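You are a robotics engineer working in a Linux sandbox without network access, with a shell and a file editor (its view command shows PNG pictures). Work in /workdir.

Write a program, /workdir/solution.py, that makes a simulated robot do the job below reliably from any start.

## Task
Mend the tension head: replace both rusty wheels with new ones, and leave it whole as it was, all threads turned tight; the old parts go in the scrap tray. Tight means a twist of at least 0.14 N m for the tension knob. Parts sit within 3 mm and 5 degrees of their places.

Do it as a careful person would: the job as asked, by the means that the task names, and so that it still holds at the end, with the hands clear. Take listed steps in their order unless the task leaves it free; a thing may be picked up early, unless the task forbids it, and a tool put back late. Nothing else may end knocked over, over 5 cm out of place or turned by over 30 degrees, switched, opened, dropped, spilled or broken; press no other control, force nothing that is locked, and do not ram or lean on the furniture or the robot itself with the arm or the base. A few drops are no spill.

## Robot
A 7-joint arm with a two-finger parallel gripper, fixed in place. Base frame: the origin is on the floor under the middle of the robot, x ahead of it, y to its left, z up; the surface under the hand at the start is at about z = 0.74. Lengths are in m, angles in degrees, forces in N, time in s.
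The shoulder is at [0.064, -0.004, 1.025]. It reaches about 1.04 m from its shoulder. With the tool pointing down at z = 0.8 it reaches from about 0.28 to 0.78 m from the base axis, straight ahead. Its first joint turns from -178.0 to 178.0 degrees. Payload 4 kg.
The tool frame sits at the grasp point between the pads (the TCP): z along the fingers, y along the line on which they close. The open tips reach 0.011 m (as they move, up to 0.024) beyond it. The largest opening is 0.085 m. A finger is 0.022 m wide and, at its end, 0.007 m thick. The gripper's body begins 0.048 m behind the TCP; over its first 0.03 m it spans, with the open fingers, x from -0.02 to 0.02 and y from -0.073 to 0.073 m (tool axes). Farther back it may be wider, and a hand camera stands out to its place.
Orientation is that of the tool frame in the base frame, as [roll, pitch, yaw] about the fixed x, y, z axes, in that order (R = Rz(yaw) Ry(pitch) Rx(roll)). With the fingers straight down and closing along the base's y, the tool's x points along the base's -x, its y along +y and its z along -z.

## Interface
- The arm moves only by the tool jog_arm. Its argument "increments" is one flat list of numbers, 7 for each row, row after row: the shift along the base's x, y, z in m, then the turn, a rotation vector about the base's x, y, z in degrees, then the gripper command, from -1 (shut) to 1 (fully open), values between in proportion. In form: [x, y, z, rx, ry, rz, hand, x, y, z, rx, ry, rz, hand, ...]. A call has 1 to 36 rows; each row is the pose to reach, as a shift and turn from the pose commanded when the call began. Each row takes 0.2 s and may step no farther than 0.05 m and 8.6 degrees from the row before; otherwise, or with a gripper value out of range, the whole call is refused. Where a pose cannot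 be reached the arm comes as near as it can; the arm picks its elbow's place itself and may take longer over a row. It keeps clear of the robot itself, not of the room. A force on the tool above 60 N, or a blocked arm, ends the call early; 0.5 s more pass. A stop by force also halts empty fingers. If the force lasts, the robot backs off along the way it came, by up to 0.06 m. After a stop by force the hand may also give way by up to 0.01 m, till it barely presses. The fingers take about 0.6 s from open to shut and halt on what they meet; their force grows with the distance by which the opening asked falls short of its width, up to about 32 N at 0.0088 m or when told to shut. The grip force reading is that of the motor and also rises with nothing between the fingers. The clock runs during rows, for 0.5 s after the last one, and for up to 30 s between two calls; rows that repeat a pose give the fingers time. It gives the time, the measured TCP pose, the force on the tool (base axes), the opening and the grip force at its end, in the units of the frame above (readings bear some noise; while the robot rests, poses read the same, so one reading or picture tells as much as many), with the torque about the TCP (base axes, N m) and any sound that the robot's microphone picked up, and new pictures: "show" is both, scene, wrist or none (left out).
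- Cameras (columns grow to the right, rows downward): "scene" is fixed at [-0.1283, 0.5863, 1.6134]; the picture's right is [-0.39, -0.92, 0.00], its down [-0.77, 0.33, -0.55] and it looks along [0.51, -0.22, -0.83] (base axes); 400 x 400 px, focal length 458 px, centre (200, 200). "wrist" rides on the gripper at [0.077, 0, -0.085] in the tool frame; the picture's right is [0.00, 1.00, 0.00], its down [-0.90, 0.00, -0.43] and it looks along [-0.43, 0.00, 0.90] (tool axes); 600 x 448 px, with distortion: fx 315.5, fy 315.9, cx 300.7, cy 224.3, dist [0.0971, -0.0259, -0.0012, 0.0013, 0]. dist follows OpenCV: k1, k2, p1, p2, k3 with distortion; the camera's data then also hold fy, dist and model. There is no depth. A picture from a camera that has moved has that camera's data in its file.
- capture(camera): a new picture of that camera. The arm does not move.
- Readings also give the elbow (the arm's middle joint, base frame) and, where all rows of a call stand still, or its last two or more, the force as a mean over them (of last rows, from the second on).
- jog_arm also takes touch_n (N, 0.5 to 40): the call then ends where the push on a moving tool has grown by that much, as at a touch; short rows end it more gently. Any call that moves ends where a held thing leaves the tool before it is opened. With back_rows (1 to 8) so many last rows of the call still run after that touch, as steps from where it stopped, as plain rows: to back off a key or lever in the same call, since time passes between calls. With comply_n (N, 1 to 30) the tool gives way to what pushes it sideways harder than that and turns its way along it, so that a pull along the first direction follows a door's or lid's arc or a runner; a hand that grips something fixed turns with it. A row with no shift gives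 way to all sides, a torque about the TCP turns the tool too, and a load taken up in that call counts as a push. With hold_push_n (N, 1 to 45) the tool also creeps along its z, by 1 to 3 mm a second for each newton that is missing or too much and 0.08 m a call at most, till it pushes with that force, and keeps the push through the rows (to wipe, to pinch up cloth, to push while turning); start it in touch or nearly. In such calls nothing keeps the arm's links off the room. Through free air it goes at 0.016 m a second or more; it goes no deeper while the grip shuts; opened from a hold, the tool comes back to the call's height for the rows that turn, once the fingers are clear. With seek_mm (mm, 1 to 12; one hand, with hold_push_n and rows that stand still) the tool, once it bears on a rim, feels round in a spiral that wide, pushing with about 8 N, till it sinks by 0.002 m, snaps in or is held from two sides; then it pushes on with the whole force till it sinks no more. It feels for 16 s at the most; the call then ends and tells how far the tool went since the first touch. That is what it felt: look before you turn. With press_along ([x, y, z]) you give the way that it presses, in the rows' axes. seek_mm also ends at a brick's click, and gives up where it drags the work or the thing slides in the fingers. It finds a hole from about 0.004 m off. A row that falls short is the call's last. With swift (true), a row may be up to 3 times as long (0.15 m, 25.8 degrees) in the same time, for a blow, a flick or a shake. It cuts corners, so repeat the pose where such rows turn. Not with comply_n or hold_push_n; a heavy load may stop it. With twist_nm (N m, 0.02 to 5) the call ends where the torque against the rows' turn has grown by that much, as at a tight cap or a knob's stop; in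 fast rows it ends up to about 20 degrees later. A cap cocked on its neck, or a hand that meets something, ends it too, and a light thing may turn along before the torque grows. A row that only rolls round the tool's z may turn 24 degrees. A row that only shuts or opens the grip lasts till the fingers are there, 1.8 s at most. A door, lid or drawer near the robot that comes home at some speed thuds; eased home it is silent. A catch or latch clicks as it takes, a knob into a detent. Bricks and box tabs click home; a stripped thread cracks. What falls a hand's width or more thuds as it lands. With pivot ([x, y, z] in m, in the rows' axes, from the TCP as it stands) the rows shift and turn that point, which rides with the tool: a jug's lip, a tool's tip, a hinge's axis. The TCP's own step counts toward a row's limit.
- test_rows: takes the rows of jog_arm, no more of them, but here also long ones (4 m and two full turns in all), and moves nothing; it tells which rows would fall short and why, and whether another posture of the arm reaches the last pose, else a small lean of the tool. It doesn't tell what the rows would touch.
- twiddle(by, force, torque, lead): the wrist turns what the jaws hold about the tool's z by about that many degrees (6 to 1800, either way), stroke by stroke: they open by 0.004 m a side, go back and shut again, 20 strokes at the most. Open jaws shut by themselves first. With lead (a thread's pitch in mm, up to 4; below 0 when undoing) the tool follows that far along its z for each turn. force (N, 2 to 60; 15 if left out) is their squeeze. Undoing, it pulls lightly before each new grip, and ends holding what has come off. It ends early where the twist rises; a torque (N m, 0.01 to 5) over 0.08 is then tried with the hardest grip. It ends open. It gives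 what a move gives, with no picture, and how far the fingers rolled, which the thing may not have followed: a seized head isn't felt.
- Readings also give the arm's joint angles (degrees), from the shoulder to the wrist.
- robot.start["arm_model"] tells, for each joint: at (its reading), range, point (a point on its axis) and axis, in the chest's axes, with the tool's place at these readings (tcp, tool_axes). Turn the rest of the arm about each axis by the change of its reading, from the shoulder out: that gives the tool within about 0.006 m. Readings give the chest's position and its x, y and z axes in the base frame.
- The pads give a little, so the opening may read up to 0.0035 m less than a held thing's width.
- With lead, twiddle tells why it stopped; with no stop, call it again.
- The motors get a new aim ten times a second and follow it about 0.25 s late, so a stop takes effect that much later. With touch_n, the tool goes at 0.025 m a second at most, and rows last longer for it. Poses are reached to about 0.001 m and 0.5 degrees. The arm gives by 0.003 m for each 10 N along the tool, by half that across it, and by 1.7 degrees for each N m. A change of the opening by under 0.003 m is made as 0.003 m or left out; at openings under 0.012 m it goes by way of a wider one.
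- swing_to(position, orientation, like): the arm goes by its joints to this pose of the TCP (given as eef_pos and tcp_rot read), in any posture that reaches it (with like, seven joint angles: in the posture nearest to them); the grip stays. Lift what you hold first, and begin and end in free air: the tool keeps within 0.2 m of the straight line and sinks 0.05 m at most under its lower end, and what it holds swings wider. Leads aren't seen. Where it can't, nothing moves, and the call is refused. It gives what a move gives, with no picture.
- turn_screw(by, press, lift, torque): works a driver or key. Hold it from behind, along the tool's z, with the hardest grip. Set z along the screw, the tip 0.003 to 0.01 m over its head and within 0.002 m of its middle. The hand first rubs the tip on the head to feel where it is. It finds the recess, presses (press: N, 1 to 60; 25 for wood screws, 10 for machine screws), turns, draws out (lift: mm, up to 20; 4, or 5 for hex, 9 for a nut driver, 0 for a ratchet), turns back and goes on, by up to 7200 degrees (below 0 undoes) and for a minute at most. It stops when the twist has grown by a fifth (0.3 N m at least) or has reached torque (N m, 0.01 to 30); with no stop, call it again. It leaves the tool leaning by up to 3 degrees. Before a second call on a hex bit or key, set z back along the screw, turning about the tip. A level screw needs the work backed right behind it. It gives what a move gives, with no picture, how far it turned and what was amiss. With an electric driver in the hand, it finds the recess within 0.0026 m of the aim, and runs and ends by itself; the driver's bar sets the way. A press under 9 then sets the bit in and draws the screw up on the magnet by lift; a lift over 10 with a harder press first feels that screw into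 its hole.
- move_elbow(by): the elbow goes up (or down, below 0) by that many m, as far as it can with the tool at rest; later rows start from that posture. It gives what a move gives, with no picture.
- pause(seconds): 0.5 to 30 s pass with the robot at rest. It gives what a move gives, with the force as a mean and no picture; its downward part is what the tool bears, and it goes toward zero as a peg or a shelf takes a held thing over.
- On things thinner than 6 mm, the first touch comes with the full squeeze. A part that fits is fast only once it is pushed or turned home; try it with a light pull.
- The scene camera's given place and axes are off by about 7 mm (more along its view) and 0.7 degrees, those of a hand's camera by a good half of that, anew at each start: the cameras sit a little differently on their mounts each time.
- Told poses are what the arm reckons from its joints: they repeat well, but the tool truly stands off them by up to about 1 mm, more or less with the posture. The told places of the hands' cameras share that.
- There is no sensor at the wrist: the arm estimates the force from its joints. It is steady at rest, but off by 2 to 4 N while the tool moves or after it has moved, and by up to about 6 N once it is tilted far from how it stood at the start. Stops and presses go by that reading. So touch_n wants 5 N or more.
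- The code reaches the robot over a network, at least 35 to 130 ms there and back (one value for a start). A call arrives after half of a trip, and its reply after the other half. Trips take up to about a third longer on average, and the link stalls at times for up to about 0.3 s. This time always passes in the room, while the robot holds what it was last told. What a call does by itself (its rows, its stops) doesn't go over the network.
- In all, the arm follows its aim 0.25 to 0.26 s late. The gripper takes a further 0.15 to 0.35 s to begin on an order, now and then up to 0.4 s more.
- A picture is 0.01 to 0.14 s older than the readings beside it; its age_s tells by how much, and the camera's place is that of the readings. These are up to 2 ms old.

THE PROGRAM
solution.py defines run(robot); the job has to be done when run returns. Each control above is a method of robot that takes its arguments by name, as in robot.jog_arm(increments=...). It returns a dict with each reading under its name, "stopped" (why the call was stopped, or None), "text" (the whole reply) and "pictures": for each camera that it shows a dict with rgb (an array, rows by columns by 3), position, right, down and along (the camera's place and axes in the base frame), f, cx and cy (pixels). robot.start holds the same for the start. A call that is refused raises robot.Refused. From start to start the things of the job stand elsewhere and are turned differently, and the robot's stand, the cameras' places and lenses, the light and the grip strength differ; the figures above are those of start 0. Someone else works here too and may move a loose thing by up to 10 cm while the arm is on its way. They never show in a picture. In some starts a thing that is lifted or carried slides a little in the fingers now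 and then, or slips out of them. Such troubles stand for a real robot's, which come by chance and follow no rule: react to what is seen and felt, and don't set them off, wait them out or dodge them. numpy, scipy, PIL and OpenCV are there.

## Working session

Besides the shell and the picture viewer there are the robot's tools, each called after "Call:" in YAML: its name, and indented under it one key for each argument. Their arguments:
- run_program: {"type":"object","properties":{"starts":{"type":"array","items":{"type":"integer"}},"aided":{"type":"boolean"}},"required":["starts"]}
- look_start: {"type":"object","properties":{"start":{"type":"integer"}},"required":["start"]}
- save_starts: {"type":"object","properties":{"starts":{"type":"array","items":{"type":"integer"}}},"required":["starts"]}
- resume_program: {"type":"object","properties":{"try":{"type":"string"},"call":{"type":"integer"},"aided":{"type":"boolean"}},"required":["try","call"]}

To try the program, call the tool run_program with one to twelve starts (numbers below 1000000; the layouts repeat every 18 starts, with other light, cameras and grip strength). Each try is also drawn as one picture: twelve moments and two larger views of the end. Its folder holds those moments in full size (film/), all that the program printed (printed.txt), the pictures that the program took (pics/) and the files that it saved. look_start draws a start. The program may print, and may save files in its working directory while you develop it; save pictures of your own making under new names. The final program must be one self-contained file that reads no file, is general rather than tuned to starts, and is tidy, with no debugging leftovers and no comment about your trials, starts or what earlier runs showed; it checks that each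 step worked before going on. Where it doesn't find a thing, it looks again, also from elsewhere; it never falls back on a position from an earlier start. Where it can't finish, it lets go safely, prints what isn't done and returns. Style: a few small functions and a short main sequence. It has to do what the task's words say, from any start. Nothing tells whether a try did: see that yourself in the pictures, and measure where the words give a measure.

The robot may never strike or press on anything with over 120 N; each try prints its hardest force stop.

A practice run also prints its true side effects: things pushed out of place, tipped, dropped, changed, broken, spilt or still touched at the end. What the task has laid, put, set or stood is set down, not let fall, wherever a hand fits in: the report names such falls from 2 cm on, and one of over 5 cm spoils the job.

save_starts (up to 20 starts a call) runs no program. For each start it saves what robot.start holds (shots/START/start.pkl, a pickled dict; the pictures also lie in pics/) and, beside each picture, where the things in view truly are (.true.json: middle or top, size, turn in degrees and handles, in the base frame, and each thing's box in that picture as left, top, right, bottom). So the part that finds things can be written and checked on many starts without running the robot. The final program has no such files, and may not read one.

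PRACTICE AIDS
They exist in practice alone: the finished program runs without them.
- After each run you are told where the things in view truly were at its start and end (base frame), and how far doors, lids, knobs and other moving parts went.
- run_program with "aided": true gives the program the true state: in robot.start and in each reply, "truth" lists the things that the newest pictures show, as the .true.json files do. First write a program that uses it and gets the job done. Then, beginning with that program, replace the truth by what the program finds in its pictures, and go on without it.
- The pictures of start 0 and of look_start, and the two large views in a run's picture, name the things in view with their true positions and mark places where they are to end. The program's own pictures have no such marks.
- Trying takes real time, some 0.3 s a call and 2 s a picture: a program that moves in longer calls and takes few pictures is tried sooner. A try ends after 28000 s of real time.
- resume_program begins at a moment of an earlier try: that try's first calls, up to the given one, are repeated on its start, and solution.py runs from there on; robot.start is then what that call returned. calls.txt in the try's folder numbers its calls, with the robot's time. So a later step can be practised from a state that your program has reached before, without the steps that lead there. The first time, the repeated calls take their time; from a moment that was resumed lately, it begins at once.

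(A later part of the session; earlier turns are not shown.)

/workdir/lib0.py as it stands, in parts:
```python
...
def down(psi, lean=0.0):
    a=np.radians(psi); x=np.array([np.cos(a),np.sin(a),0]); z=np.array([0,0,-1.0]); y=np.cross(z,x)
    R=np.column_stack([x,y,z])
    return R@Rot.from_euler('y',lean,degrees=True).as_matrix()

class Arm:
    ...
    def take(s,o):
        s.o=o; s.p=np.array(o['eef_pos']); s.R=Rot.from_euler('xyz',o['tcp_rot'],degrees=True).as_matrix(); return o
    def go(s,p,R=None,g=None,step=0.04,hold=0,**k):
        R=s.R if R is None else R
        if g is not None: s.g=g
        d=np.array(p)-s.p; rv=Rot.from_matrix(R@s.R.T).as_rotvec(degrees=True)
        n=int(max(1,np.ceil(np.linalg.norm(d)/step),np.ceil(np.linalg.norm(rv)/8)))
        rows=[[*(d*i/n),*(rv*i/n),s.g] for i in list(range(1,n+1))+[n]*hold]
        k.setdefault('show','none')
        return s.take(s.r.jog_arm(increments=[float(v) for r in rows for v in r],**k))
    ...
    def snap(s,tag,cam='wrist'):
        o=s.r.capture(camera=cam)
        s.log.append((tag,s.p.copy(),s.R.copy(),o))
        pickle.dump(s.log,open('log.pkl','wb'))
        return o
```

Call:
run_program:
  starts: [0]
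  aided: true

```text
start 0: the program ran to its end; ended at 24 s after 24 calls; force stops 0; side effects: none; picture: runs/003_start0/film.png
truly, at the start (base frame, m): tension wheel middle [0.588, 0.211, 0.749], turned -148.0 degrees; pressure disc middle [0.331, 0.475, 0.803], turned -45.0 degrees; spring barrel middle [0.331, 0.475, 0.818], turned -45.0 degrees; tension wheel middle [0.379, 0.427, 0.793], turned -45.0 degrees; pressure disc middle [0.379, 0.427, 0.803], turned -45.0 degrees; spring barrel middle [0.379, 0.427, 0.818], turned -45.0 degrees; tension wheel middle [0.631, 0.144, 0.749], turned -148.0 degrees; pressure disc middle [0.427, 0.379, 0.803], turned -45.0 degrees; spring barrel middle [0.427, 0.379, 0.818], turned -45.0 degrees; tension wheel middle [0.475, 0.331, 0.793], turned -45.0 degrees; pressure disc middle [0.475, 0.331, 0.803], turned -45.0 degrees; spring barrel middle [0.475, 0.331, 0.818], turned -45.0 degrees; tension knob middle [0.331, 0.475, 0.838], turned -45.0 degrees; tension knob middle [0.379, 0.427, 0.838], turned -45.0 degrees; tension knob middle [0.427, 0.379, 0.838], turned -45.0 degrees; tension knob middle [0.475, 0.331, 0.838], turned -45.0 degrees
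truly, at the end (base frame, m): tension wheel middle [0.588, 0.211, 0.749], turned -148.0 degrees; pressure disc middle [0.331, 0.475, 0.803], turned -45.0 degrees; spring barrel middle [0.331, 0.475, 0.818], turned -45.0 degrees; tension wheel middle [0.379, 0.427, 0.793], turned -45.0 degrees; pressure disc middle [0.379, 0.427, 0.803], turned -45.0 degrees; spring barrel middle [0.379, 0.427, 0.818], turned -45.0 degrees; tension wheel middle [0.631, 0.144, 0.749], turned -148.0 degrees; pressure disc middle [0.427, 0.379, 0.803], turned -45.0 degrees; spring barrel middle [0.427, 0.379, 0.818], turned -45.0 degrees; tension wheel middle [0.475, 0.331, 0.793], turned -45.0 degrees; pressure disc middle [0.475, 0.331, 0.803], turned -45.0 degrees; spring barrel middle [0.475, 0.331, 0.818], turned -45.0 degrees; tension knob middle [0.331, 0.475, 0.838], turned -45.0 degrees; tension knob middle [0.379, 0.427, 0.838], turned -45.0 degrees; tension knob middle [0.427, 0.379, 0.838], turned -45.0 degrees; tension knob middle [0.475, 0.331, 0.838], turned -45.0 degrees
52 | finger_force: 0.1 | joint angles: [34.8, 24.5, -22.2, 98.6, 21.9, 35.4, 156.2] | elbow: [0.2051, 0.093, 1.4091] | joints allow a turn about the tool's z of: [360.0, -50.0] | chest position: [-0.0, 0.0002, 1.0249] | chest axes: [[1.0, 0.0, 0.0], [0.0, 1.0, 0.0], [0.0, 0.0, 1.0]]
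-- k1 t: 8.0 | eef_pos: [0.3317, 0.4748, 0.9483] | tcp_rot: [179.8, -0.4, -134.9] | wrist_force: [0.7, -1.1, 0.3] | moment: [0.26, 0.09, -0.07] | opening: 0.0852 | finger_force: 0.1 | joint angles: [47.2, 39.2, -24.2, 71.8, 15.4, 72.4, 154.0] | elbow: [0.244, 0.19, 1.3521] | joints allow a turn about the tool's z of: [360.0, -40.0] | chest position: [-0.0, 0.0002, 1.0249] | chest axes: [[1.0, 0.0, 0.0], [0.0, 1.0, 0.0], [0.0, 0.0, 1.0]]
-- k1 t: 9.7 | eef_pos: [0.3303, 0.4757, 0.8878] | tcp_rot: [-180.0, 0.1, -134.9] | wrist_force: [0.5, 0.1, 1.2] | moment: [0.05, 0.11, 0.0] | opening: 0.0852 | finger_force: 0.1 | joint angles: [48.1, 42.2, -22.1, 77.9, 16.5, 62.9, 152.6] | elbow: [0.2519, 0.2051, 1.338] | joints allow a turn about the tool's z of: [360.0, -50.0] | chest position: [-0.0, 0.0002, 1.0249] | chest axes: [[1.0, 0.0, 0.0], [0.0, 1.0, 0.0], [0.0, 0.0, 1.0]]
-- k1 t: 11.2 | eef_pos: [0.2816, 0.4254, 0.889] | tcp_rot: [179.8, 25.1, -135.1] | wrist_force: [0.7, -1.9, -0.4] | moment: [0.31, 0.21, 0.16] | opening: 0.0852 | finger_force: 0.0 | joint angles: [64.7, 22.5, -5.0, 118.7, 37.6, 19.4, 122.4] | elbow: [0.1329, 0.1421, 1.4138] | joints allow a turn about the tool's z of: [170.0, -80.0] | chest position: [-0.0, 0.0002, 1.0249] | chest axes: [[1.0, 0.0, 0.0], [0.0, 1.0, 0.0], [0.0, 0.0, 1.0]]
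-- k1 t: 13.0 | eef_pos: [0.2885, 0.4327, 0.828] | tcp_rot: [-179.8, 35.2, -135.0] | wrist_force: [-0.6, -0.9, 0.1] | moment: [0.0, 0.01, -0.1] | opening: 0.0852 | finger_force: 0.1 | joint angles: [105.8, 40.4, 48.5, 130.6, 43.7, -18.6, 105.3] | elbow: [-0.0081, 0.268, 1.3421] | joints allow a turn about the tool's z of: [360.0, -40.0] | chest position: [-0.0, 0.0002, 1.0249] | chest axes: [[1.0, 0.0, 0.0], [0.0, 1.0, 0.0], [0.0, 0.0, 1.0]]
-- k1 t: 14.3 | eef_pos: [0.3371, 0.3839, 0.8274] | tcp_rot: [-179.9, 34.7, -135.0] | wrist_force: [0.5, -0.7, -0.4] | moment: [0.07, 0.13, 0.04] | opening: 0.0852 | finger_force: 0.1 | joint angles: [96.1, 40.0, 51.6, 134.8, 48.5, -28.0, 111.5] | elbow: [0.0389, 0.274, 1.344] | joints allow a turn about the tool's z of: [360.0, -80.0] | chest position: [-0.0, 0.0002, 1.0249] | chest axes: [[1.0, 0.0, 0.0], [0.0, 1.0, 0.0], [0.0, 0.0, 1.0]]
```

```bash
cd /workdir; ls runs/003_start0 runs/003_start0/pics; cat runs/003_start0/calls.txt; cut -c1-900 runs/003_start0/printed.txt | head -12
cat > mont.py <<'E'
import sys,glob
from PIL import Image, ImageDraw
def mont(files,out,cols=3,scale=1.0,crop=None):
    ims=[Image.open(f).convert('RGB') for f in files]
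    if crop: ims=[i.crop(crop) for i in ims]
    ims=[i.resize((int(i.width*scale),int(i.height*scale)),Image.LANCZOS) for i in ims]
    w=max(i.width for i in ims);h=max(i.height for i in ims)
    W=Image.new('RGB',(w*cols,h*((len(ims)+cols-1)//cols)))
    for k,i in enumerate(ims):
        ImageDraw.Draw(i).text((3,3),files[k].split('/')[-1][:-4],fill=(255,255,0))
        W.paste(i,((k%cols)*w,(k//cols)*h))
    W.save(out)
if __name__=='__main__':
    mont(sys.argv[4:],sys.argv[1],int(sys.argv[2]),float(sys.argv[3]))
E
python3 mont.py m.png 3 1 runs/003_start0/pics/0*wrist.png
```

```text
runs/003_start0:
calls.txt
film
film.png
log.pkl
pics
printed.txt
solution.py

runs/003_start0/pics:
000_scene.json
000_scene.png
000_wrist.json
000_wrist.png
002_wrist.json
002_wrist.png
004_wrist.json
004_wrist.png
006_wrist.json
006_wrist.png
010_wrist.json
010_wrist.png
012_wrist.json
012_wrist.png
015_wrist.json
015_wrist.png
017_wrist.json
017_wrist.png
019_wrist.json
019_wrist.png
023_wrist.json
023_wrist.png
025_wrist.json
025_wrist.png
026_scene.json
026_scene.png
1 1.8 s jog_arm
2 1.8 s capture
3 3.2 s jog_arm
4 3.2 s capture
5 4.4 s jog_arm
6 4.5 s capture
7 5.9 s jog_arm
8 8.0 s jog_arm
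9 8.0 s capture
10 9.7 s jog_arm
11 9.8 s capture
12 11.2 s jog_arm
13 11.2 s capture
14 13.0 s jog_arm
15 13.1 s capture
16 14.3 s jog_arm
17 14.4 s capture
18 17.6 s jog_arm
19 19.7 s jog_arm
20 19.8 s capture
21 21.1 s jog_arm
22 21.2 s capture
23 21.3 s capture
24 23.5 s jog_arm
[{'name': 'tension wheel', 'centre': [0.588, 0.211, 0.749], 'size': [0.038, 0.036, 0.01], 'yaw': -148.0, 'tilt': 0, 'foot_top_z': [0.744, 0.754]}, {'name': 'pressure disc', 'centre': [0.331, 0.475, 0.803], 'size': [0.028, 0.027, 0.01], 'yaw': -45.0, 'tilt': 0, 'foot_top_z': [0.798, 0.808]}, {'name': 'spring barrel', 'centre': [0.331, 0.475, 0.818], 'size': [0.02, 0.019, 0.02], 'yaw': -45.0, 'tilt': 0, 'foot_top_z': [0.808, 0.828]}, {'name': 'tension wheel', 'centre': [0.379, 0.427, 0.793], 'size': [0.038, 0.036, 0.01], 'yaw': -45.0, 'tilt': 0, 'foot_top_z': [0.788, 0.798]}, {'name': 'pressure disc', 'centre': [0.379, 0.427, 0.803], 'size': [0.028, 0.027, 0.01], 'yaw': -45.0, 'tilt': 0, 'foot_top_z': [0.798, 0.808]}, {'name': 'spring barrel', 'centre': [0.379, 0.427, 0.818], 'size': [0.02, 0.019, 0.02], 'yaw': -45.0, 'tilt': 0, 'foot_top_z': [0.808, 0.828]}, {'name': 'tension wheel', 'cen
-- over t: 1.8 | eef_pos: [0.3897, 0.3888, 1.0474] | tcp_rot: [179.8, -0.2, -134.7] | wrist_force: [-0.6, -0.1, 0.5] | moment: [-0.07, -0.12, -0.15] | opening: 0.0852 | finger_force: 0.2 | joint angles: [41.2, 29.1, -14.5, 68.6, 6.8, 83.3, 170.5] | elbow: [0.2161, 0.1289, 1.393] | joints allow a turn about the tool's z of: [360.0, -10.0] | chest position: [-0.0, 0.0002, 1.0249] | chest axes: [[1.0, 0.0, 0.0], [0.0, 1.0, 0.0], [0.0, 0.0, 1.0]]
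dict_keys(['stopped', 'text', 'taken', 'truth', 'pictures'])
taken
-- board t: 3.2 | eef_pos: [0.3888, 0.3884, 1.0487] | tcp_rot: [-179.8, 30.0, -135.1] | wrist_force: [-0.7, -1.0, -0.1] | moment: [-0.04, -0.08, 0.0] | opening: 0.0852 | finger_force: 0.1 | joint angles: [30.5, 10.6, -25.1, 103.4, 15.0, 38.1, 161.3] | elbow: [0.1271, 0.0329, 1.4389] | joints allow a turn about the tool's z of: [350.0, -60.0] | chest position: [-0.0, 0.0002, 1.0249] | chest axes: [[1.0, 0.0, 0.0], [0.0, 1.0, 0.0], [0.0, 0.0, 1.0]]
-- board t: 4.4 | eef_pos: [0.4238, 0.4241, 0.9673] | tcp_rot: [180.0, 24.9, -135.2] | wrist_force: [-0.8, -0.5, -0.8] | moment: [0.01, -0.09, -0.03] | opening: 0.0852 | finger_force: 0.1 | joint angles: [34.8, 24.5, -22.2, 98.6, 21.9, 35.4, 156.2] | elbow: [0.2051, 0.093, 1.4091] | joints allow a turn about the tool's z of: [360.0, -50.0] | chest position: [-0.0, 0.0002, 1.0249] | chest axes: [[1.0, 0.0, 0.0], [0.0, 1.0, 0.0], [0.0, 0.0, 1.0]]
-- k1 t: 8.0 | eef_pos: [0.3317, 0.4748, 0.9483] | tcp_rot: [179.8, -0.4, -134.9] | wrist_force: [0.7, -1.1, 0.3] | moment: [0.26, 0.09, -0.07] | opening: 0.0852 | finger_force: 0.1 | joint angles: [47.2, 39.2, -24.2, 71.8, 15.4, 72.4, 154.0] | elbow: [0.244, 0.19, 1.3521] | joints allow a turn about the tool's z of: [360.0, -40.0] | chest position: [-0.0, 0.0002, 1.0249] | chest axes: [[1.0, 0.0, 0.0], [0.0, 1.0, 0.0], [0.0, 0.0, 1.0]]
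-- k1 t: 9.7 | eef_pos: [0.3303, 0.4757, 0.8878] | tcp_rot: [-180.0, 0.1, -134.9] | wrist_force: [0.5, 0.1, 1.2] | moment: [0.05, 0.11, 0.0] | opening: 0.0852 | finger_force: 0.1 | joint angles: [48.1, 42.2, -22.1, 77.9, 16.5, 62.9, 152.6] | elbow: [0.2519, 0.2051, 1.338] | joints allow a turn about the tool's z of: [360.0, -50.0] | chest position: [-0.0, 0.0002, 1.0249] | chest axes: [[1.0, 0.0, 0.0], [0.0, 1.0, 0.0], [0.0, 0.0, 1.0]]
-- k1 t: 11.2 | eef_pos: [0.2816, 0.4254, 0.889] | tcp_rot: [179.8, 25.1, -135.1] | wrist_force: [0.7, -1.9, -0.4] | moment: [0.31, 0.21, 0.16] | opening: 0.0852 | finger_force: 0.0 | joint angles: [64.7, 22.5, -5.0, 118.7, 37.6, 19.4, 122.4] | elbow: [0.1329, 0.1421, 1.4138] | joints allow a turn about the tool's z of: [170.0, -80.0] | chest position: [-0.0, 0.0002, 1.0249] | chest axes: [[1.0, 0.0, 0.0], [0.0, 1.0, 0.0], [0.0, 0.0, 1.0]]
-- k1 t: 13.0 | eef_pos: [0.2885, 0.4327, 0.828] | tcp_rot: [-179.8, 35.2, -135.0] | wrist_force: [-0.6, -0.9, 0.1] | moment: [0.0, 0.01, -0.1] | opening: 0.0852 | finger_force: 0.1 | joint angles: [105.8, 40.4, 48.5, 130.6, 43.7, -18.6, 105.3] | elbow: [-0.0081, 0.268, 1.3421] | joints allow a turn about the tool's z of: [360.0, -40.0] | chest position: [-0.0, 0.0002, 1.0249] | chest axes: [[1.0, 0.0, 0.0], [0.0, 1.0, 0.0], [0.0, 0.0, 1.0]]
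-- k1 t: 14.3 | eef_pos: [0.3371, 0.3839, 0.8274] | tcp_rot: [-179.9, 34.7, -135.0] | wrist_force: [0.5, -0.7, -0.4] | moment: [0.07, 0.13, 0.04] | opening: 0.0852 | finger_force: 0.1 | joint angles: [96.1, 40.0, 51.6, 134.8, 48.5, -28.0, 111.5] | elbow: [0.0389, 0.274, 1.344] | joints allow a turn about the tool's z of: [360.0, -80.0] | chest position: [-0.0, 0.0002, 1.0249] | chest axes: [[1.0, 0.0, 0.0], [0.0, 1.0, 0.0], [0.0, 0.0, 1.0]]
```

View /workdir/m.png

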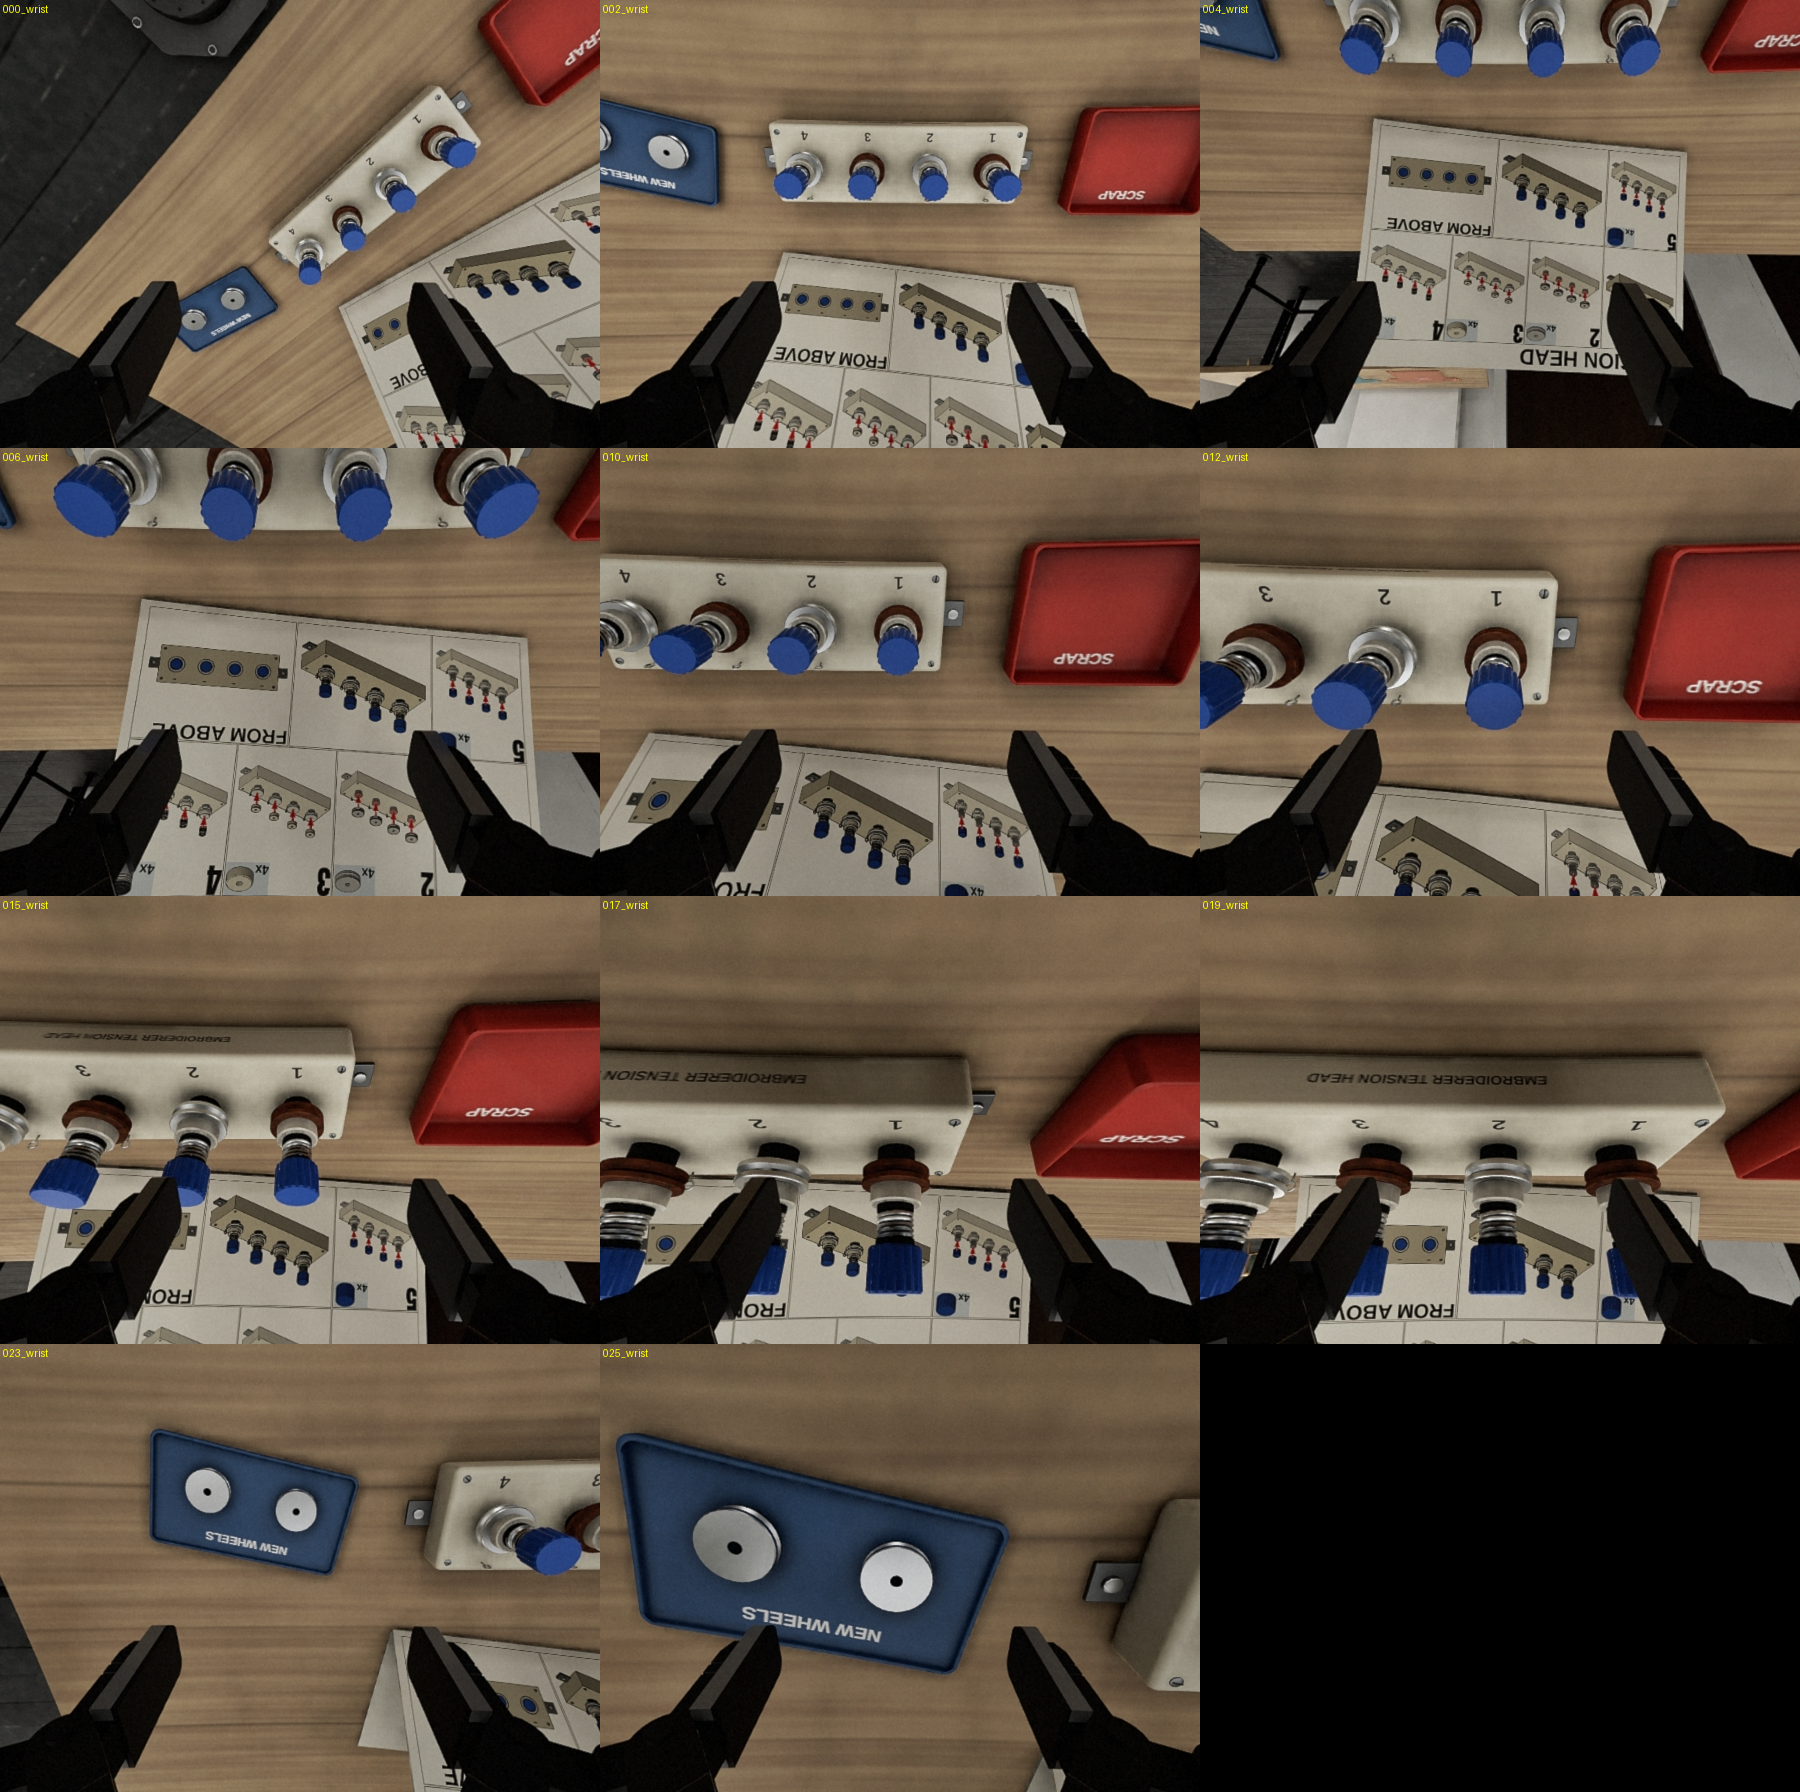

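```bash
cd /workdir; cat >> lib0.py <<'E'
    def brief(s,tag):
        o=s.o
        extra=[l for l in o['text'].split('\n') if not l.startswith(('t:','eef_pos','tcp_rot','wrist_force','moment','opening','finger_force','joint','elbow','chest'))]
        print(f"{tag}: t={o['t']} p={o['eef_pos']} r={o['tcp_rot']} F={o['wrist_force']} M={o['moment']} w={o['opening']} ff={o['finger_force']} j7={o['joint angles'][6]} stop={o['stopped']}",extra)
    def truth(s,near,rad=0.03,tag='t'):
        o=s.snap(tag)
        print('    truth',[(t['name'].split()[-1],t['centre'],t['yaw'],t['tilt']) for t in o['truth'] if 'centre' in t and np.hypot(*(np.array(t['centre'][:2])-near[:2]))<rad])
    def grip(s,g,n=1):
        s.g=g
        return s.take(s.r.jog_arm(increments=[0,0,0,0,0,0,g]*n,show='none'))
    def exact(s,p,R,n=2):
        s.go(p,R)
        for i in range(n): s.go(p,R)
def G(w): return float(np.clip(w/0.085*2-1,-1,1))
E
cat lib0.py > solution.py; cat >> solution.py <<'E'

def run(robot):
    a=Arm(robot)
    u=np.array([1,-1,0])/2**.5; n=np.array([1,1,0])/2**.5
    k=n*0.57-u*0.102
    R=down(135)
    a.go(k+[0,0,0.95],R,g=G(0.045)); a.brief('over')
    a.go(k+[0,0,0.95],R); a.brief('over');a.truth(k)
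    a.go(k+[0,0,0.89],R); a.brief('over')
    a.go(k+[0,0,0.89],R); a.brief('over');a.truth(k)
    a.go(k+[0,0,0.856],R,step=0.01); a.brief('at')
    a.go(k+[0,0,0.856],R,step=0.01); a.brief('at');a.truth(k)
    a.grip(-1); a.brief('shut'); a.truth(k)
    for i in range(8):
        a.take(robot.twiddle(by=-360,force=30,lead=-1.0)); a.brief('tw'); a.truth(k)
        if a.o['opening']<0.028: break
E
```

```text
(no output)
```

Call:
run_program:
  starts: [0]
  aided: true

```text
start 0: the program ran to its end; ended at 263 s after 23 calls; force stops 0; side effects: tension knob0 is still touched; picture: runs/004_start0/film.png
truly, at the start (base frame, m): tension wheel middle [0.588, 0.211, 0.749], turned -148.0 degrees; pressure disc middle [0.331, 0.475, 0.803], turned -45.0 degrees; spring barrel middle [0.331, 0.475, 0.818], turned -45.0 degrees; tension wheel middle [0.379, 0.427, 0.793], turned -45.0 degrees; pressure disc middle [0.379, 0.427, 0.803], turned -45.0 degrees; spring barrel middle [0.379, 0.427, 0.818], turned -45.0 degrees; tension wheel middle [0.631, 0.144, 0.749], turned -148.0 degrees; pressure disc middle [0.427, 0.379, 0.803], turned -45.0 degrees; spring barrel middle [0.427, 0.379, 0.818], turned -45.0 degrees; tension wheel middle [0.475, 0.331, 0.793], turned -45.0 degrees; pressure disc middle [0.475, 0.331, 0.803], turned -45.0 degrees; spring barrel middle [0.475, 0.331, 0.818], turned -45.0 degrees; tension knob middle [0.331, 0.475, 0.838], turned -45.0 degrees; tension knob middle [0.379, 0.427, 0.838], turned -45.0 degrees; tension knob middle [0.427, 0.379, 0.838], turned -45.0 degrees; tension knob middle [0.475, 0.331, 0.838], turned -45.0 degrees
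truly, at the end (base frame, m): tension wheel middle [0.588, 0.211, 0.749], turned -148.0 degrees; pressure disc middle [0.331, 0.475, 0.803], turned -45.0 degrees; spring barrel middle [0.331, 0.475, 0.818], turned -45.0 degrees; tension wheel middle [0.379, 0.427, 0.793], turned -45.0 degrees; pressure disc middle [0.379, 0.427, 0.803], turned -45.0 degrees; spring barrel middle [0.379, 0.427, 0.818], turned -45.0 degrees; tension wheel middle [0.631, 0.144, 0.749], turned -148.0 degrees; pressure disc middle [0.427, 0.379, 0.803], turned -45.0 degrees; spring barrel middle [0.427, 0.379, 0.818], turned -45.0 degrees; tension wheel middle [0.475, 0.331, 0.793], turned -45.0 degrees; pressure disc middle [0.475, 0.331, 0.803], turned -45.0 degrees; spring barrel middle [0.475, 0.331, 0.818], turned -45.0 degrees; tension knob middle [0.331, 0.475, 0.85], turned -44.0 degrees; tension knob middle [0.379, 0.427, 0.838], turned -45.0 degrees; tension knob middle [0.427, 0.379, 0.838], turned -45.0 degrees; tension knob middle [0.475, 0.331, 0.838], turned -45.0 degrees
 t=8.4 p=[0.3307, 0.475, 0.8559] r=[-180.0, -0.1, 134.9] F=[-0.5, -0.3, 0.6] M=[0.05, 0.01, 0.1] w=0.0255 ff=32.4 j7=75.9 stop=None ['mean force: [-0.29, -0.09, 0.67]']
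    truth [('disc', [0.331, 0.475, 0.803], -45.0, 0), ('barrel', [0.331, 0.475, 0.818], -45.0, 0), ('knob', [0.331, 0.475, 0.838], -45.0, 0)]
tw: t=57.0 p=[0.3308, 0.4754, 0.8575] r=[-179.7, 0.2, 134.1] F=[-0.9, -0.4, 0.3] M=[0.09, -0.13, -0.1] w=0.0387 ff=0.0 j7=64.9 stop=None ['mean force: [-0.96, -0.42, 0.32]', 'fingers rolled: -360.0', 'strokes: 5']
    truth [('disc', [0.331, 0.475, 0.803], -45.0, 0), ('barrel', [0.331, 0.475, 0.818], -45.0, 0), ('knob', [0.331, 0.475, 0.839], -45.0, 0)]
tw: t=98.2 p=[0.3308, 0.4752, 0.8591] r=[-179.7, 0.6, 133.7] F=[-0.9, -0.8, 0.8] M=[0.1, -0.11, -0.16] w=0.0387 ff=0.0 j7=60.3 stop=None ['mean force: [-0.9, -0.79, 0.7]', 'fingers rolled: -360.0', 'strokes: 4']
    truth [('disc', [0.331, 0.475, 0.803], -45.0, 0), ('barrel', [0.331, 0.475, 0.818], -45.0, 0), ('knob', [0.331, 0.475, 0.84], -46.0, 0)]
tw: t=139.3 p=[0.3306, 0.4751, 0.86] r=[179.8, 1.3, 134.2] F=[0.0, -1.6, 0.3] M=[0.27, 0.09, -0.12] w=0.0387 ff=0.2 j7=58.0 stop=None ['mean force: [-0.08, -1.6, 0.26]', 'fingers rolled: -360.0', 'strokes: 4']
    truth [('disc', [0.331, 0.475, 0.803], -45.0, 0), ('barrel', [0.331, 0.475, 0.818], -45.0, 0), ('knob', [0.331, 0.475, 0.841], -45.0, 0)]
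tw: t=180.2 p=[0.3301, 0.4755, 0.8615] r=[179.4, 1.8, 134.8] F=[0.1, -0.5, 0.7] M=[0.1, 0.14, -0.04] w=0.0387 ff=0.0 j7=57.1 stop=None ['mean force: [0.13, -0.55, 0.69]', 'fingers rolled: -360.0', 'strokes: 4']
    truth [('disc', [0.331, 0.475, 0.803], -45.0, 0), ('barrel', [0.331, 0.475, 0.818], -45.0, 0), ('knob', [0.331, 0.475, 0.842], -45.0, 0)]
tw: t=222.8 p=[0.3303, 0.4754, 0.8626] r=[179.5, 1.6, 135.5] F=[-1.0, -0.9, 0.0] M=[0.22, -0.13, -0.05] w=0.0387 ff=0.1 j7=57.4 stop=None ['mean force: [-0.95, -0.9, -0.03]', 'fingers rolled: -360.0', 'strokes: 4']
    truth [('disc', [0.331, 0.475, 0.803], -45.0, 0), ('barrel', [0.331, 0.475, 0.818], -45.0, 0), ('knob', [0.331, 0.475, 0.844], -44.0, 0)]
tw: t=263.1 p=[0.3301, 0.4753, 0.8698] r=[179.8, 1.6, 135.9] F=[-1.1, -0.5, 0.0] M=[0.16, -0.17, -0.21] w=0.0255 ff=31.7 j7=57.9 stop=it has come off its thread and is still held ['fingers rolled: -360.0', 'strokes: 4', 'stopped: it has come off its thread and is still held']
    truth [('disc', [0.331, 0.475, 0.803], -45.0, 0), ('barrel', [0.331, 0.475, 0.818], -45.0, 0), ('knob', [0.331, 0.475, 0.85], -44.0, 1)]
```

```bash
cd /workdir; head -12 runs/004_start0/printed.txt; cat runs/004_start0/calls.txt | tail -3; python3 mont.py m.png 3 1 $(ls runs/004_start0/pics/0*wrist.png | sed -n '2,6p;$p')
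```

```text
over: t=1.9 p=[0.3306, 0.475, 0.9495] r=[-179.9, -0.1, 134.9] F=[-0.5, -0.3, 0.9] M=[0.13, -0.07, 0.0] w=0.0453 ff=0.2 j7=76.2 stop=None []
over: t=2.7 p=[0.3313, 0.4756, 0.9511] r=[179.9, -0.1, 134.9] F=[-0.5, 0.2, 0.6] M=[0.03, -0.09, -0.02] w=0.0453 ff=0.0 j7=76.3 stop=None []
    truth [('disc', [0.331, 0.475, 0.803], -45.0, 0), ('barrel', [0.331, 0.475, 0.818], -45.0, 0), ('knob', [0.331, 0.475, 0.838], -45.0, 0)]
over: t=3.7 p=[0.3306, 0.4744, 0.8894] r=[-180.0, -0.1, 134.9] F=[0.4, -0.3, 1.8] M=[0.05, 0.04, 0.0] w=0.0453 ff=0.0 j7=76.1 stop=None []
over: t=4.5 p=[0.3314, 0.4757, 0.8899] r=[179.8, 0.4, 135.5] F=[-0.1, -0.4, 0.7] M=[0.04, 0.07, 0.06] w=0.0453 ff=0.1 j7=76.1 stop=None []
    truth [('disc', [0.331, 0.475, 0.803], -45.0, 0), ('barrel', [0.331, 0.475, 0.818], -45.0, 0), ('knob', [0.331, 0.475, 0.838], -45.0, 0)]
at: t=5.9 p=[0.3308, 0.4751, 0.8557] r=[180.0, -0.1, 134.9] F=[-0.1, 0.2, 0.5] M=[0.04, -0.02, 0.09] w=0.0453 ff=0.1 j7=76.0 stop=None []
at: t=6.7 p=[0.3308, 0.4751, 0.8558] r=[-180.0, -0.1, 135.0] F=[-0.2, 0.2, 0.6] M=[0.03, -0.05, 0.1] w=0.0453 ff=0.0 j7=76.0 stop=None []
    truth [('disc', [0.331, 0.475, 0.803], -45.0, 0), ('barrel', [0.331, 0.475, 0.818], -45.0, 0), ('knob', [0.331, 0.475, 0.838], -45.0, 0)]
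shut: t=8.4 p=[0.3307, 0.475, 0.8559] r=[-180.0, -0.1, 134.9] F=[-0.5, -0.3, 0.6] M=[0.05, 0.01, 0.1] w=0.0255 ff=32.4 j7=75.9 stop=None ['mean force: [-0.29, -0.09, 0.67]']
    truth [('disc', [0.331, 0.475, 0.803], -45.0, 0), ('barrel', [0.331, 0.475, 0.818], -45.0, 0), ('knob', [0.331, 0.475, 0.838], -45.0, 0)]
tw: t=57.0 p=[0.3308, 0.4754, 0.8575] r=[-179.7, 0.2, 134.1] F=[-0.9, -0.4, 0.3] M=[0.09, -0.13, -0.1] w=0.0387 ff=0.0 j7=64.9 stop=None ['mean force: [-0.96, -0.42, 0.32]', 'fingers rolled: -360.0', 'strokes: 5']
21 222.9 s capture
22 263.1 s twiddle
23 263.1 s capture
```

View /workdir/m.png

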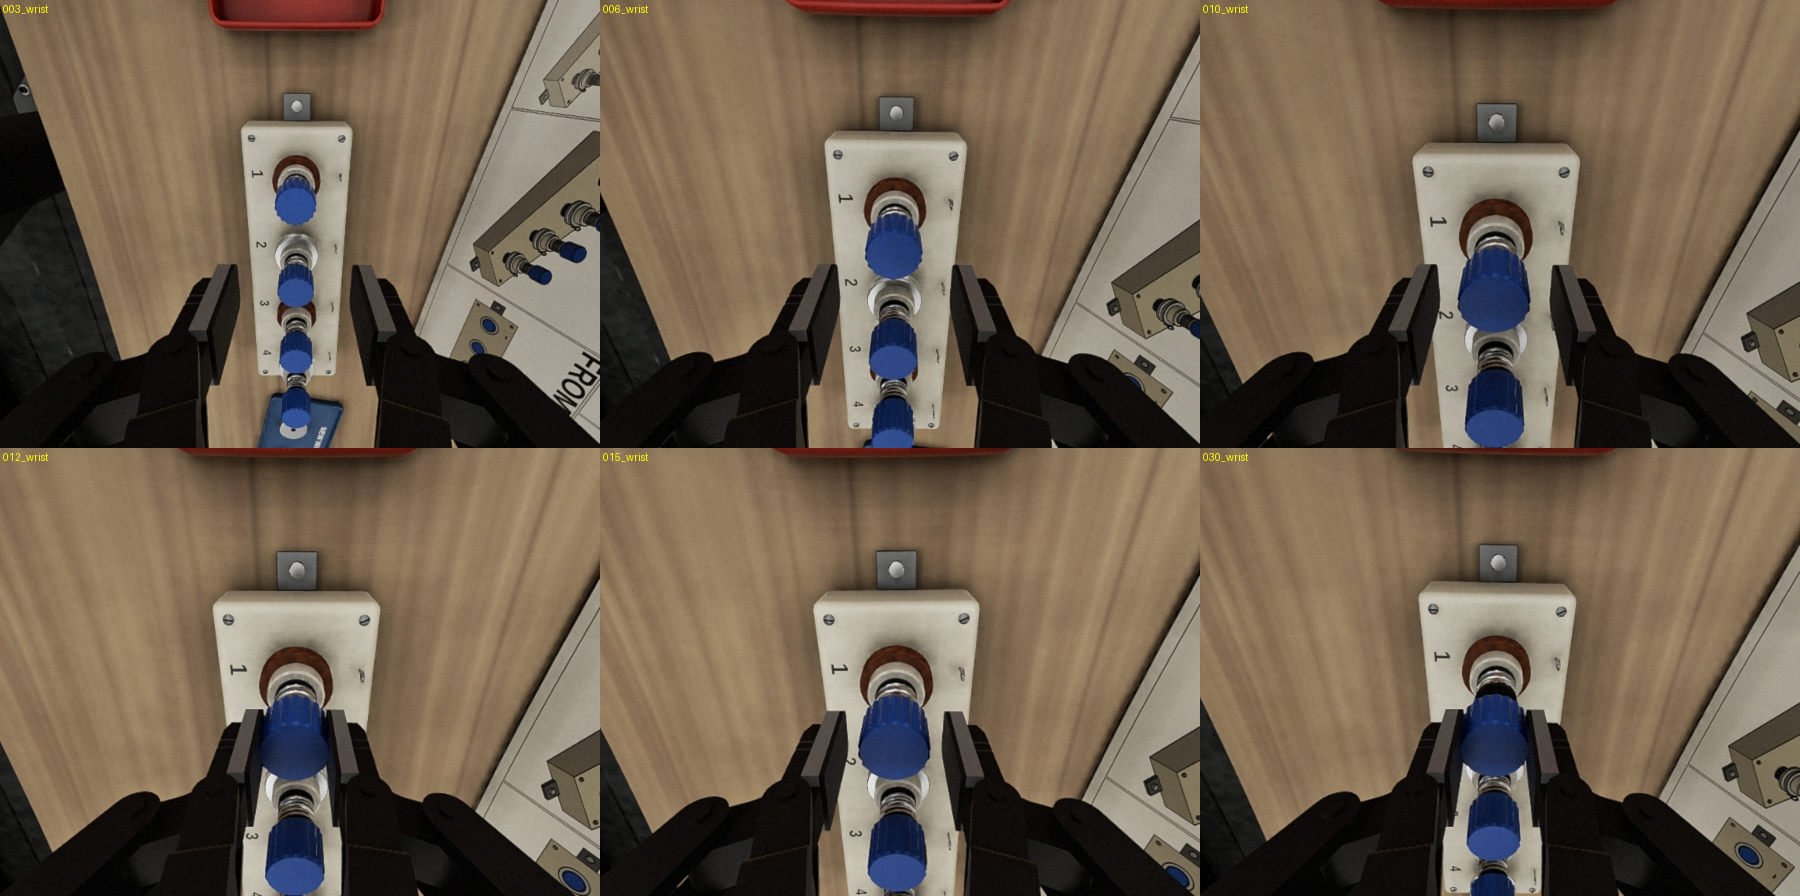

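```bash
cd /workdir; cat > lib0.py <<'E'
import numpy as np, cv2, pickle
from scipy.spatial.transform import Rotation as Rot

def down(psi, lean=0.0):
    a=np.radians(psi); x=np.array([np.cos(a),np.sin(a),0]); z=np.array([0,0,-1.0]); y=np.cross(z,x)
    R=np.column_stack([x,y,z])
    return R@Rot.from_euler('y',lean,degrees=True).as_matrix()
def G(w): return float(np.clip(w/0.085*2-1,-1,1))

class Arm:
    def __init__(s,robot):
        s.r=robot; s.take(robot.start); s.g=1.0; s.log=[]; s.sync()
    def sync(s): s.cp=s.p.copy(); s.cR=s.R.copy()
    def take(s,o):
        s.o=o; s.p=np.array(o['eef_pos']); s.R=Rot.from_euler('xyz',o['tcp_rot'],degrees=True).as_matrix(); return o
    def go(s,p,R=None,g=None,step=0.04,hold=0,**k):
        R=s.cR if R is None else R
        if g is not None: s.g=g
        d=np.array(p)-s.cp; rv=Rot.from_matrix(R@s.cR.T).as_rotvec(degrees=True)
        n=int(max(1,np.ceil(np.linalg.norm(d)/step),np.ceil(np.linalg.norm(rv)/8)))
        rows=[[*(d*i/n),*(rv*i/n),s.g] for i in list(range(1,n+1))+[n]*hold]
        k.setdefault('show','none')
        o=s.take(s.r.jog_arm(increments=[float(v) for r in rows for v in r],**k))
        s.cp=np.array(p,float); s.cR=R
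        if o['stopped']: s.sync()
        return o
    def snap(s,tag,cam='wrist'):
        o=s.r.capture(camera=cam)
        s.log.append((tag,s.p.copy(),s.R.copy(),o))
        pickle.dump(s.log,open('log.pkl','wb'))
        return o
    def brief(s,tag):
        o=s.o
        extra=[l for l in o['text'].split('\n') if not l.startswith(('t:','eef_pos','tcp_rot','wrist_force','moment','opening','finger_force','joint','elbow','chest','mean f'))]
        e=np.round((s.p-s.cp)*1000,1); er=np.round(Rot.from_matrix(s.R@s.cR.T).as_rotvec(degrees=True),1)
        print(f"{tag}: t={o['t']} p={o['eef_pos']} e={e} er={er} F={o['wrist_force']} w={o['opening']} ff={o['finger_force']} stop={o['stopped']}",extra or '')
    def truth(s,near,rad=0.03,tag='t'):
        o=s.snap(tag)
        print('    truth',[(t['name'].split()[-1],t['centre'],t['yaw'],t['tilt']) for t in o['truth'] if 'centre' in t and np.hypot(*(np.array(t['centre'][:2])-near[:2]))<rad])
    def grip(s,g,n=1):
        s.g=g
        return s.take(s.r.jog_arm(increments=[0,0,0,0,0,0,g]*n,show='none'))
u=np.array([1,-1,0])/2**.5; n=np.array([1,1,0])/2**.5
Z=np.array([0,0,1.0])
E
cat lib0.py > solution.py; cat >> solution.py <<'E'

def run(robot):
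    a=Arm(robot); a.g=-1
    k=n*0.57-u*0.102
    R=down(135)
    a.go(k+Z*0.89,R,step=0.01); a.brief('up'); a.truth(k)
    a.go(k+Z*0.89,R); a.brief('up')
    a.go(k+Z*0.89,R,hold=5); a.brief('up')
    spots=[k-n*0.10+u*0.06*i for i in range(4)]
    def park(s,z):
        a.go(s+Z*0.9,R); a.brief('overpark')
        a.go(s+Z*(z+0.012),R); a.brief('low')
        a.go(s+Z*(z-0.006),R,step=0.002,touch_n=5); a.brief('touch'); a.truth(s)
        a.grip(G(0.05)); a.go(s+Z*0.81,R); a.truth(s)
        a.go(s+Z*0.9,R)
    park(spots[0],0.74+0.856-0.828)
    for i,(z,foot) in enumerate(((0.8355,0.808),(0.823,0.798),(0.813,0.788))):
        a.go(k+Z*0.9,R); a.brief('over')
        a.go(k+Z*0.87,R,step=0.01); a.brief('over'); a.truth(k)
        a.go(k+Z*z,R,step=0.01); a.brief('at')
        a.grip(-1); a.brief('shut'); a.truth(k)
        a.go(k+Z*(z+0.05),R,step=0.005); a.brief('up'); a.truth(k)
        a.go(k+Z*0.9,R)
        park(spots[i+1],0.74+z-foot)
    a.go(k+Z*0.9,R); a.go(k+Z*0.87,R,step=0.01); a.truth(k)
    a.go(k+Z*0.9,R); a.go(k+Z*0.9,down(210)); 
    a.go(k-n*0.035+Z*0.83,down(210,-20)); a.truth(k)
    a.go(k-n*0.035+Z*0.9,down(210,0))
    a.go(spots[1]+u*0.03+Z*0.82,down(210,0)); a.truth(spots[1],0.2)
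E
```

```text
(no output)
```

Call:
resume_program:
  try: "004_start0"
  call: 22
  aided: true

```text
start 0: the program ran to its end; ended at 343 s after 73 calls; force stops 0; side effects: none; picture: runs/005_start0/film.png
truly, at the start (base frame, m): tension wheel middle [0.588, 0.211, 0.749], turned -148.0 degrees; pressure disc middle [0.331, 0.475, 0.803], turned -45.0 degrees; spring barrel middle [0.331, 0.475, 0.818], turned -45.0 degrees; tension wheel middle [0.379, 0.427, 0.793], turned -45.0 degrees; pressure disc middle [0.379, 0.427, 0.803], turned -45.0 degrees; spring barrel middle [0.379, 0.427, 0.818], turned -45.0 degrees; tension wheel middle [0.631, 0.144, 0.749], turned -148.0 degrees; pressure disc middle [0.427, 0.379, 0.803], turned -45.0 degrees; spring barrel middle [0.427, 0.379, 0.818], turned -45.0 degrees; tension wheel middle [0.475, 0.331, 0.793], turned -45.0 degrees; pressure disc middle [0.475, 0.331, 0.803], turned -45.0 degrees; spring barrel middle [0.475, 0.331, 0.818], turned -45.0 degrees; tension knob middle [0.331, 0.475, 0.838], turned -45.0 degrees; tension knob middle [0.379, 0.427, 0.838], turned -45.0 degrees; tension knob middle [0.427, 0.379, 0.838], turned -45.0 degrees; tension knob middle [0.475, 0.331, 0.838], turned -45.0 degrees
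truly, at the end (base frame, m): pressure disc middle [0.345, 0.32, 0.745], turned -45.0 degrees; spring barrel middle [0.303, 0.362, 0.75], turned -45.0 degrees; tension wheel middle [0.379, 0.427, 0.793], turned -45.0 degrees; pressure disc middle [0.379, 0.427, 0.803], turned -45.0 degrees; spring barrel middle [0.379, 0.427, 0.818], turned -45.0 degrees; pressure disc middle [0.427, 0.379, 0.803], turned -45.0 degrees; spring barrel middle [0.427, 0.379, 0.818], turned -45.0 degrees; tension wheel middle [0.475, 0.331, 0.793], turned -45.0 degrees; pressure disc middle [0.475, 0.331, 0.803], turned -45.0 degrees; spring barrel middle [0.475, 0.331, 0.818], turned -45.0 degrees; tension knob middle [0.26, 0.405, 0.75], turned -45.0 degrees; tension knob middle [0.379, 0.427, 0.838], turned -45.0 degrees; tension knob middle [0.427, 0.379, 0.838], turned -45.0 degrees; tension knob middle [0.475, 0.331, 0.838], turned -45.0 degrees; rusty wheel middle [0.388, 0.277, 0.745], turned -45.0 degrees; rusty wheel middle [0.427, 0.379, 0.793], turned -45.0 degrees
[0.3449, 0.3195, 0.7643] e=[0. 0. 0.] er=[0. 0. 0.] F=[-1.0, -0.9, 1.2] w=0.0264 ff=32.1 stop=stopped in row 10: the force on the tool changed by as much as was asked; the commanded pose now lies on the row's line, as far along as the tool got ["stopped in row 10: the force on the tool changed by as much as was asked; the commanded pose now lies on the row's line, as far along as the tool got"]
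    truth [('disc', [0.345, 0.32, 0.745], -45.0, 0)]
    truth [('disc', [0.345, 0.32, 0.745], -45.0, 0)]
over: t=313.1 p=[0.3316, 0.4744, 0.9008] e=[ 0.7 -0.8  0.8] er=[ 0.1  0.1 -0.1] F=[-0.7, -0.4, 1.0] w=0.0501 ff=0.1 stop=None 
over: t=315.2 p=[0.3309, 0.4749, 0.8704] e=[-0.  -0.3  0.4] er=[0.1 0.1 0. ] F=[-0.9, -1.1, 1.1] w=0.0501 ff=0.1 stop=None 
    truth []
at: t=317.1 p=[0.3306, 0.4752, 0.8128] e=[-0.3  0.  -0.2] er=[-0.1  0.1  0.4] F=[-1.0, 0.0, 0.2] w=0.0501 ff=0.1 stop=None 
shut: t=318.8 p=[0.3308, 0.4753, 0.8132] e=[-0.1  0.1  0.2] er=[-0.1  0.1  0.4] F=[-0.9, 0.0, 0.4] w=0.036 ff=31.5 stop=None 
    truth []
up: t=321.7 p=[0.331, 0.4757, 0.8634] e=[0.1 0.5 0.4] er=[-0.1  0.1  0.4] F=[-1.4, -0.3, -0.4] w=0.036 ff=31.7 stop=None 
    truth []
overpark: t=324.3 p=[0.3875, 0.2763, 0.9001] e=[ 0.  -0.9  0.1] er=[0.1 0.1 0.5] F=[-1.0, -0.5, 0.0] w=0.036 ff=31.9 stop=None 
low: t=325.7 p=[0.3878, 0.2776, 0.7775] e=[0.3 0.4 0.5] er=[-0.1  0.1  0.4] F=[-1.1, 0.7, 0.3] w=0.036 ff=32.0 stop=None 
touch: t=328.2 p=[0.3882, 0.2766, 0.7651] e=[0. 0. 0.] er=[0. 0. 0.] F=[-1.2, 0.0, 1.0] w=0.036 ff=31.9 stop=stopped in row 10: the force on the tool changed by as much as was asked; the commanded pose now lies on the row's line, as far along as the tool got ["stopped in row 10: the force on the tool changed by as much as was asked; the commanded pose now lies on the row's line, as far along as the tool got"]
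    truth []
    truth []
    truth []
    truth []
    truth [('disc', [0.345, 0.32, 0.745], -45.0, 0), ('barrel', [0.303, 0.362, 0.75], -45.0, 0), ('wheel', [0.379, 0.427, 0.793], -45.0, 0), ('disc', [0.379, 0.427, 0.803], -45.0, 0), ('barrel', [0.379, 0.427, 0.818], -45.0, 0), ('disc', [0.427, 0.379, 0.803], -45.0, 0), ('barrel', [0.427, 0.379, 0.818], -45.0, 0), ('wheel', [0.475, 0.331, 0.793], -45.0, 0), ('disc', [0.475, 0.331, 0.803], -45.0, 0), ('barrel', [0.475, 0.331, 0.818], -45.0, 0), ('knob', [0.26, 0.405, 0.75], -45.0, 0), ('knob', [0.379, 0.427, 0.838], -45.0, 0), ('knob', [0.427, 0.379, 0.838], -45.0, 0), ('knob', [0.475, 0.331, 0.838], -45.0, 0)]
```

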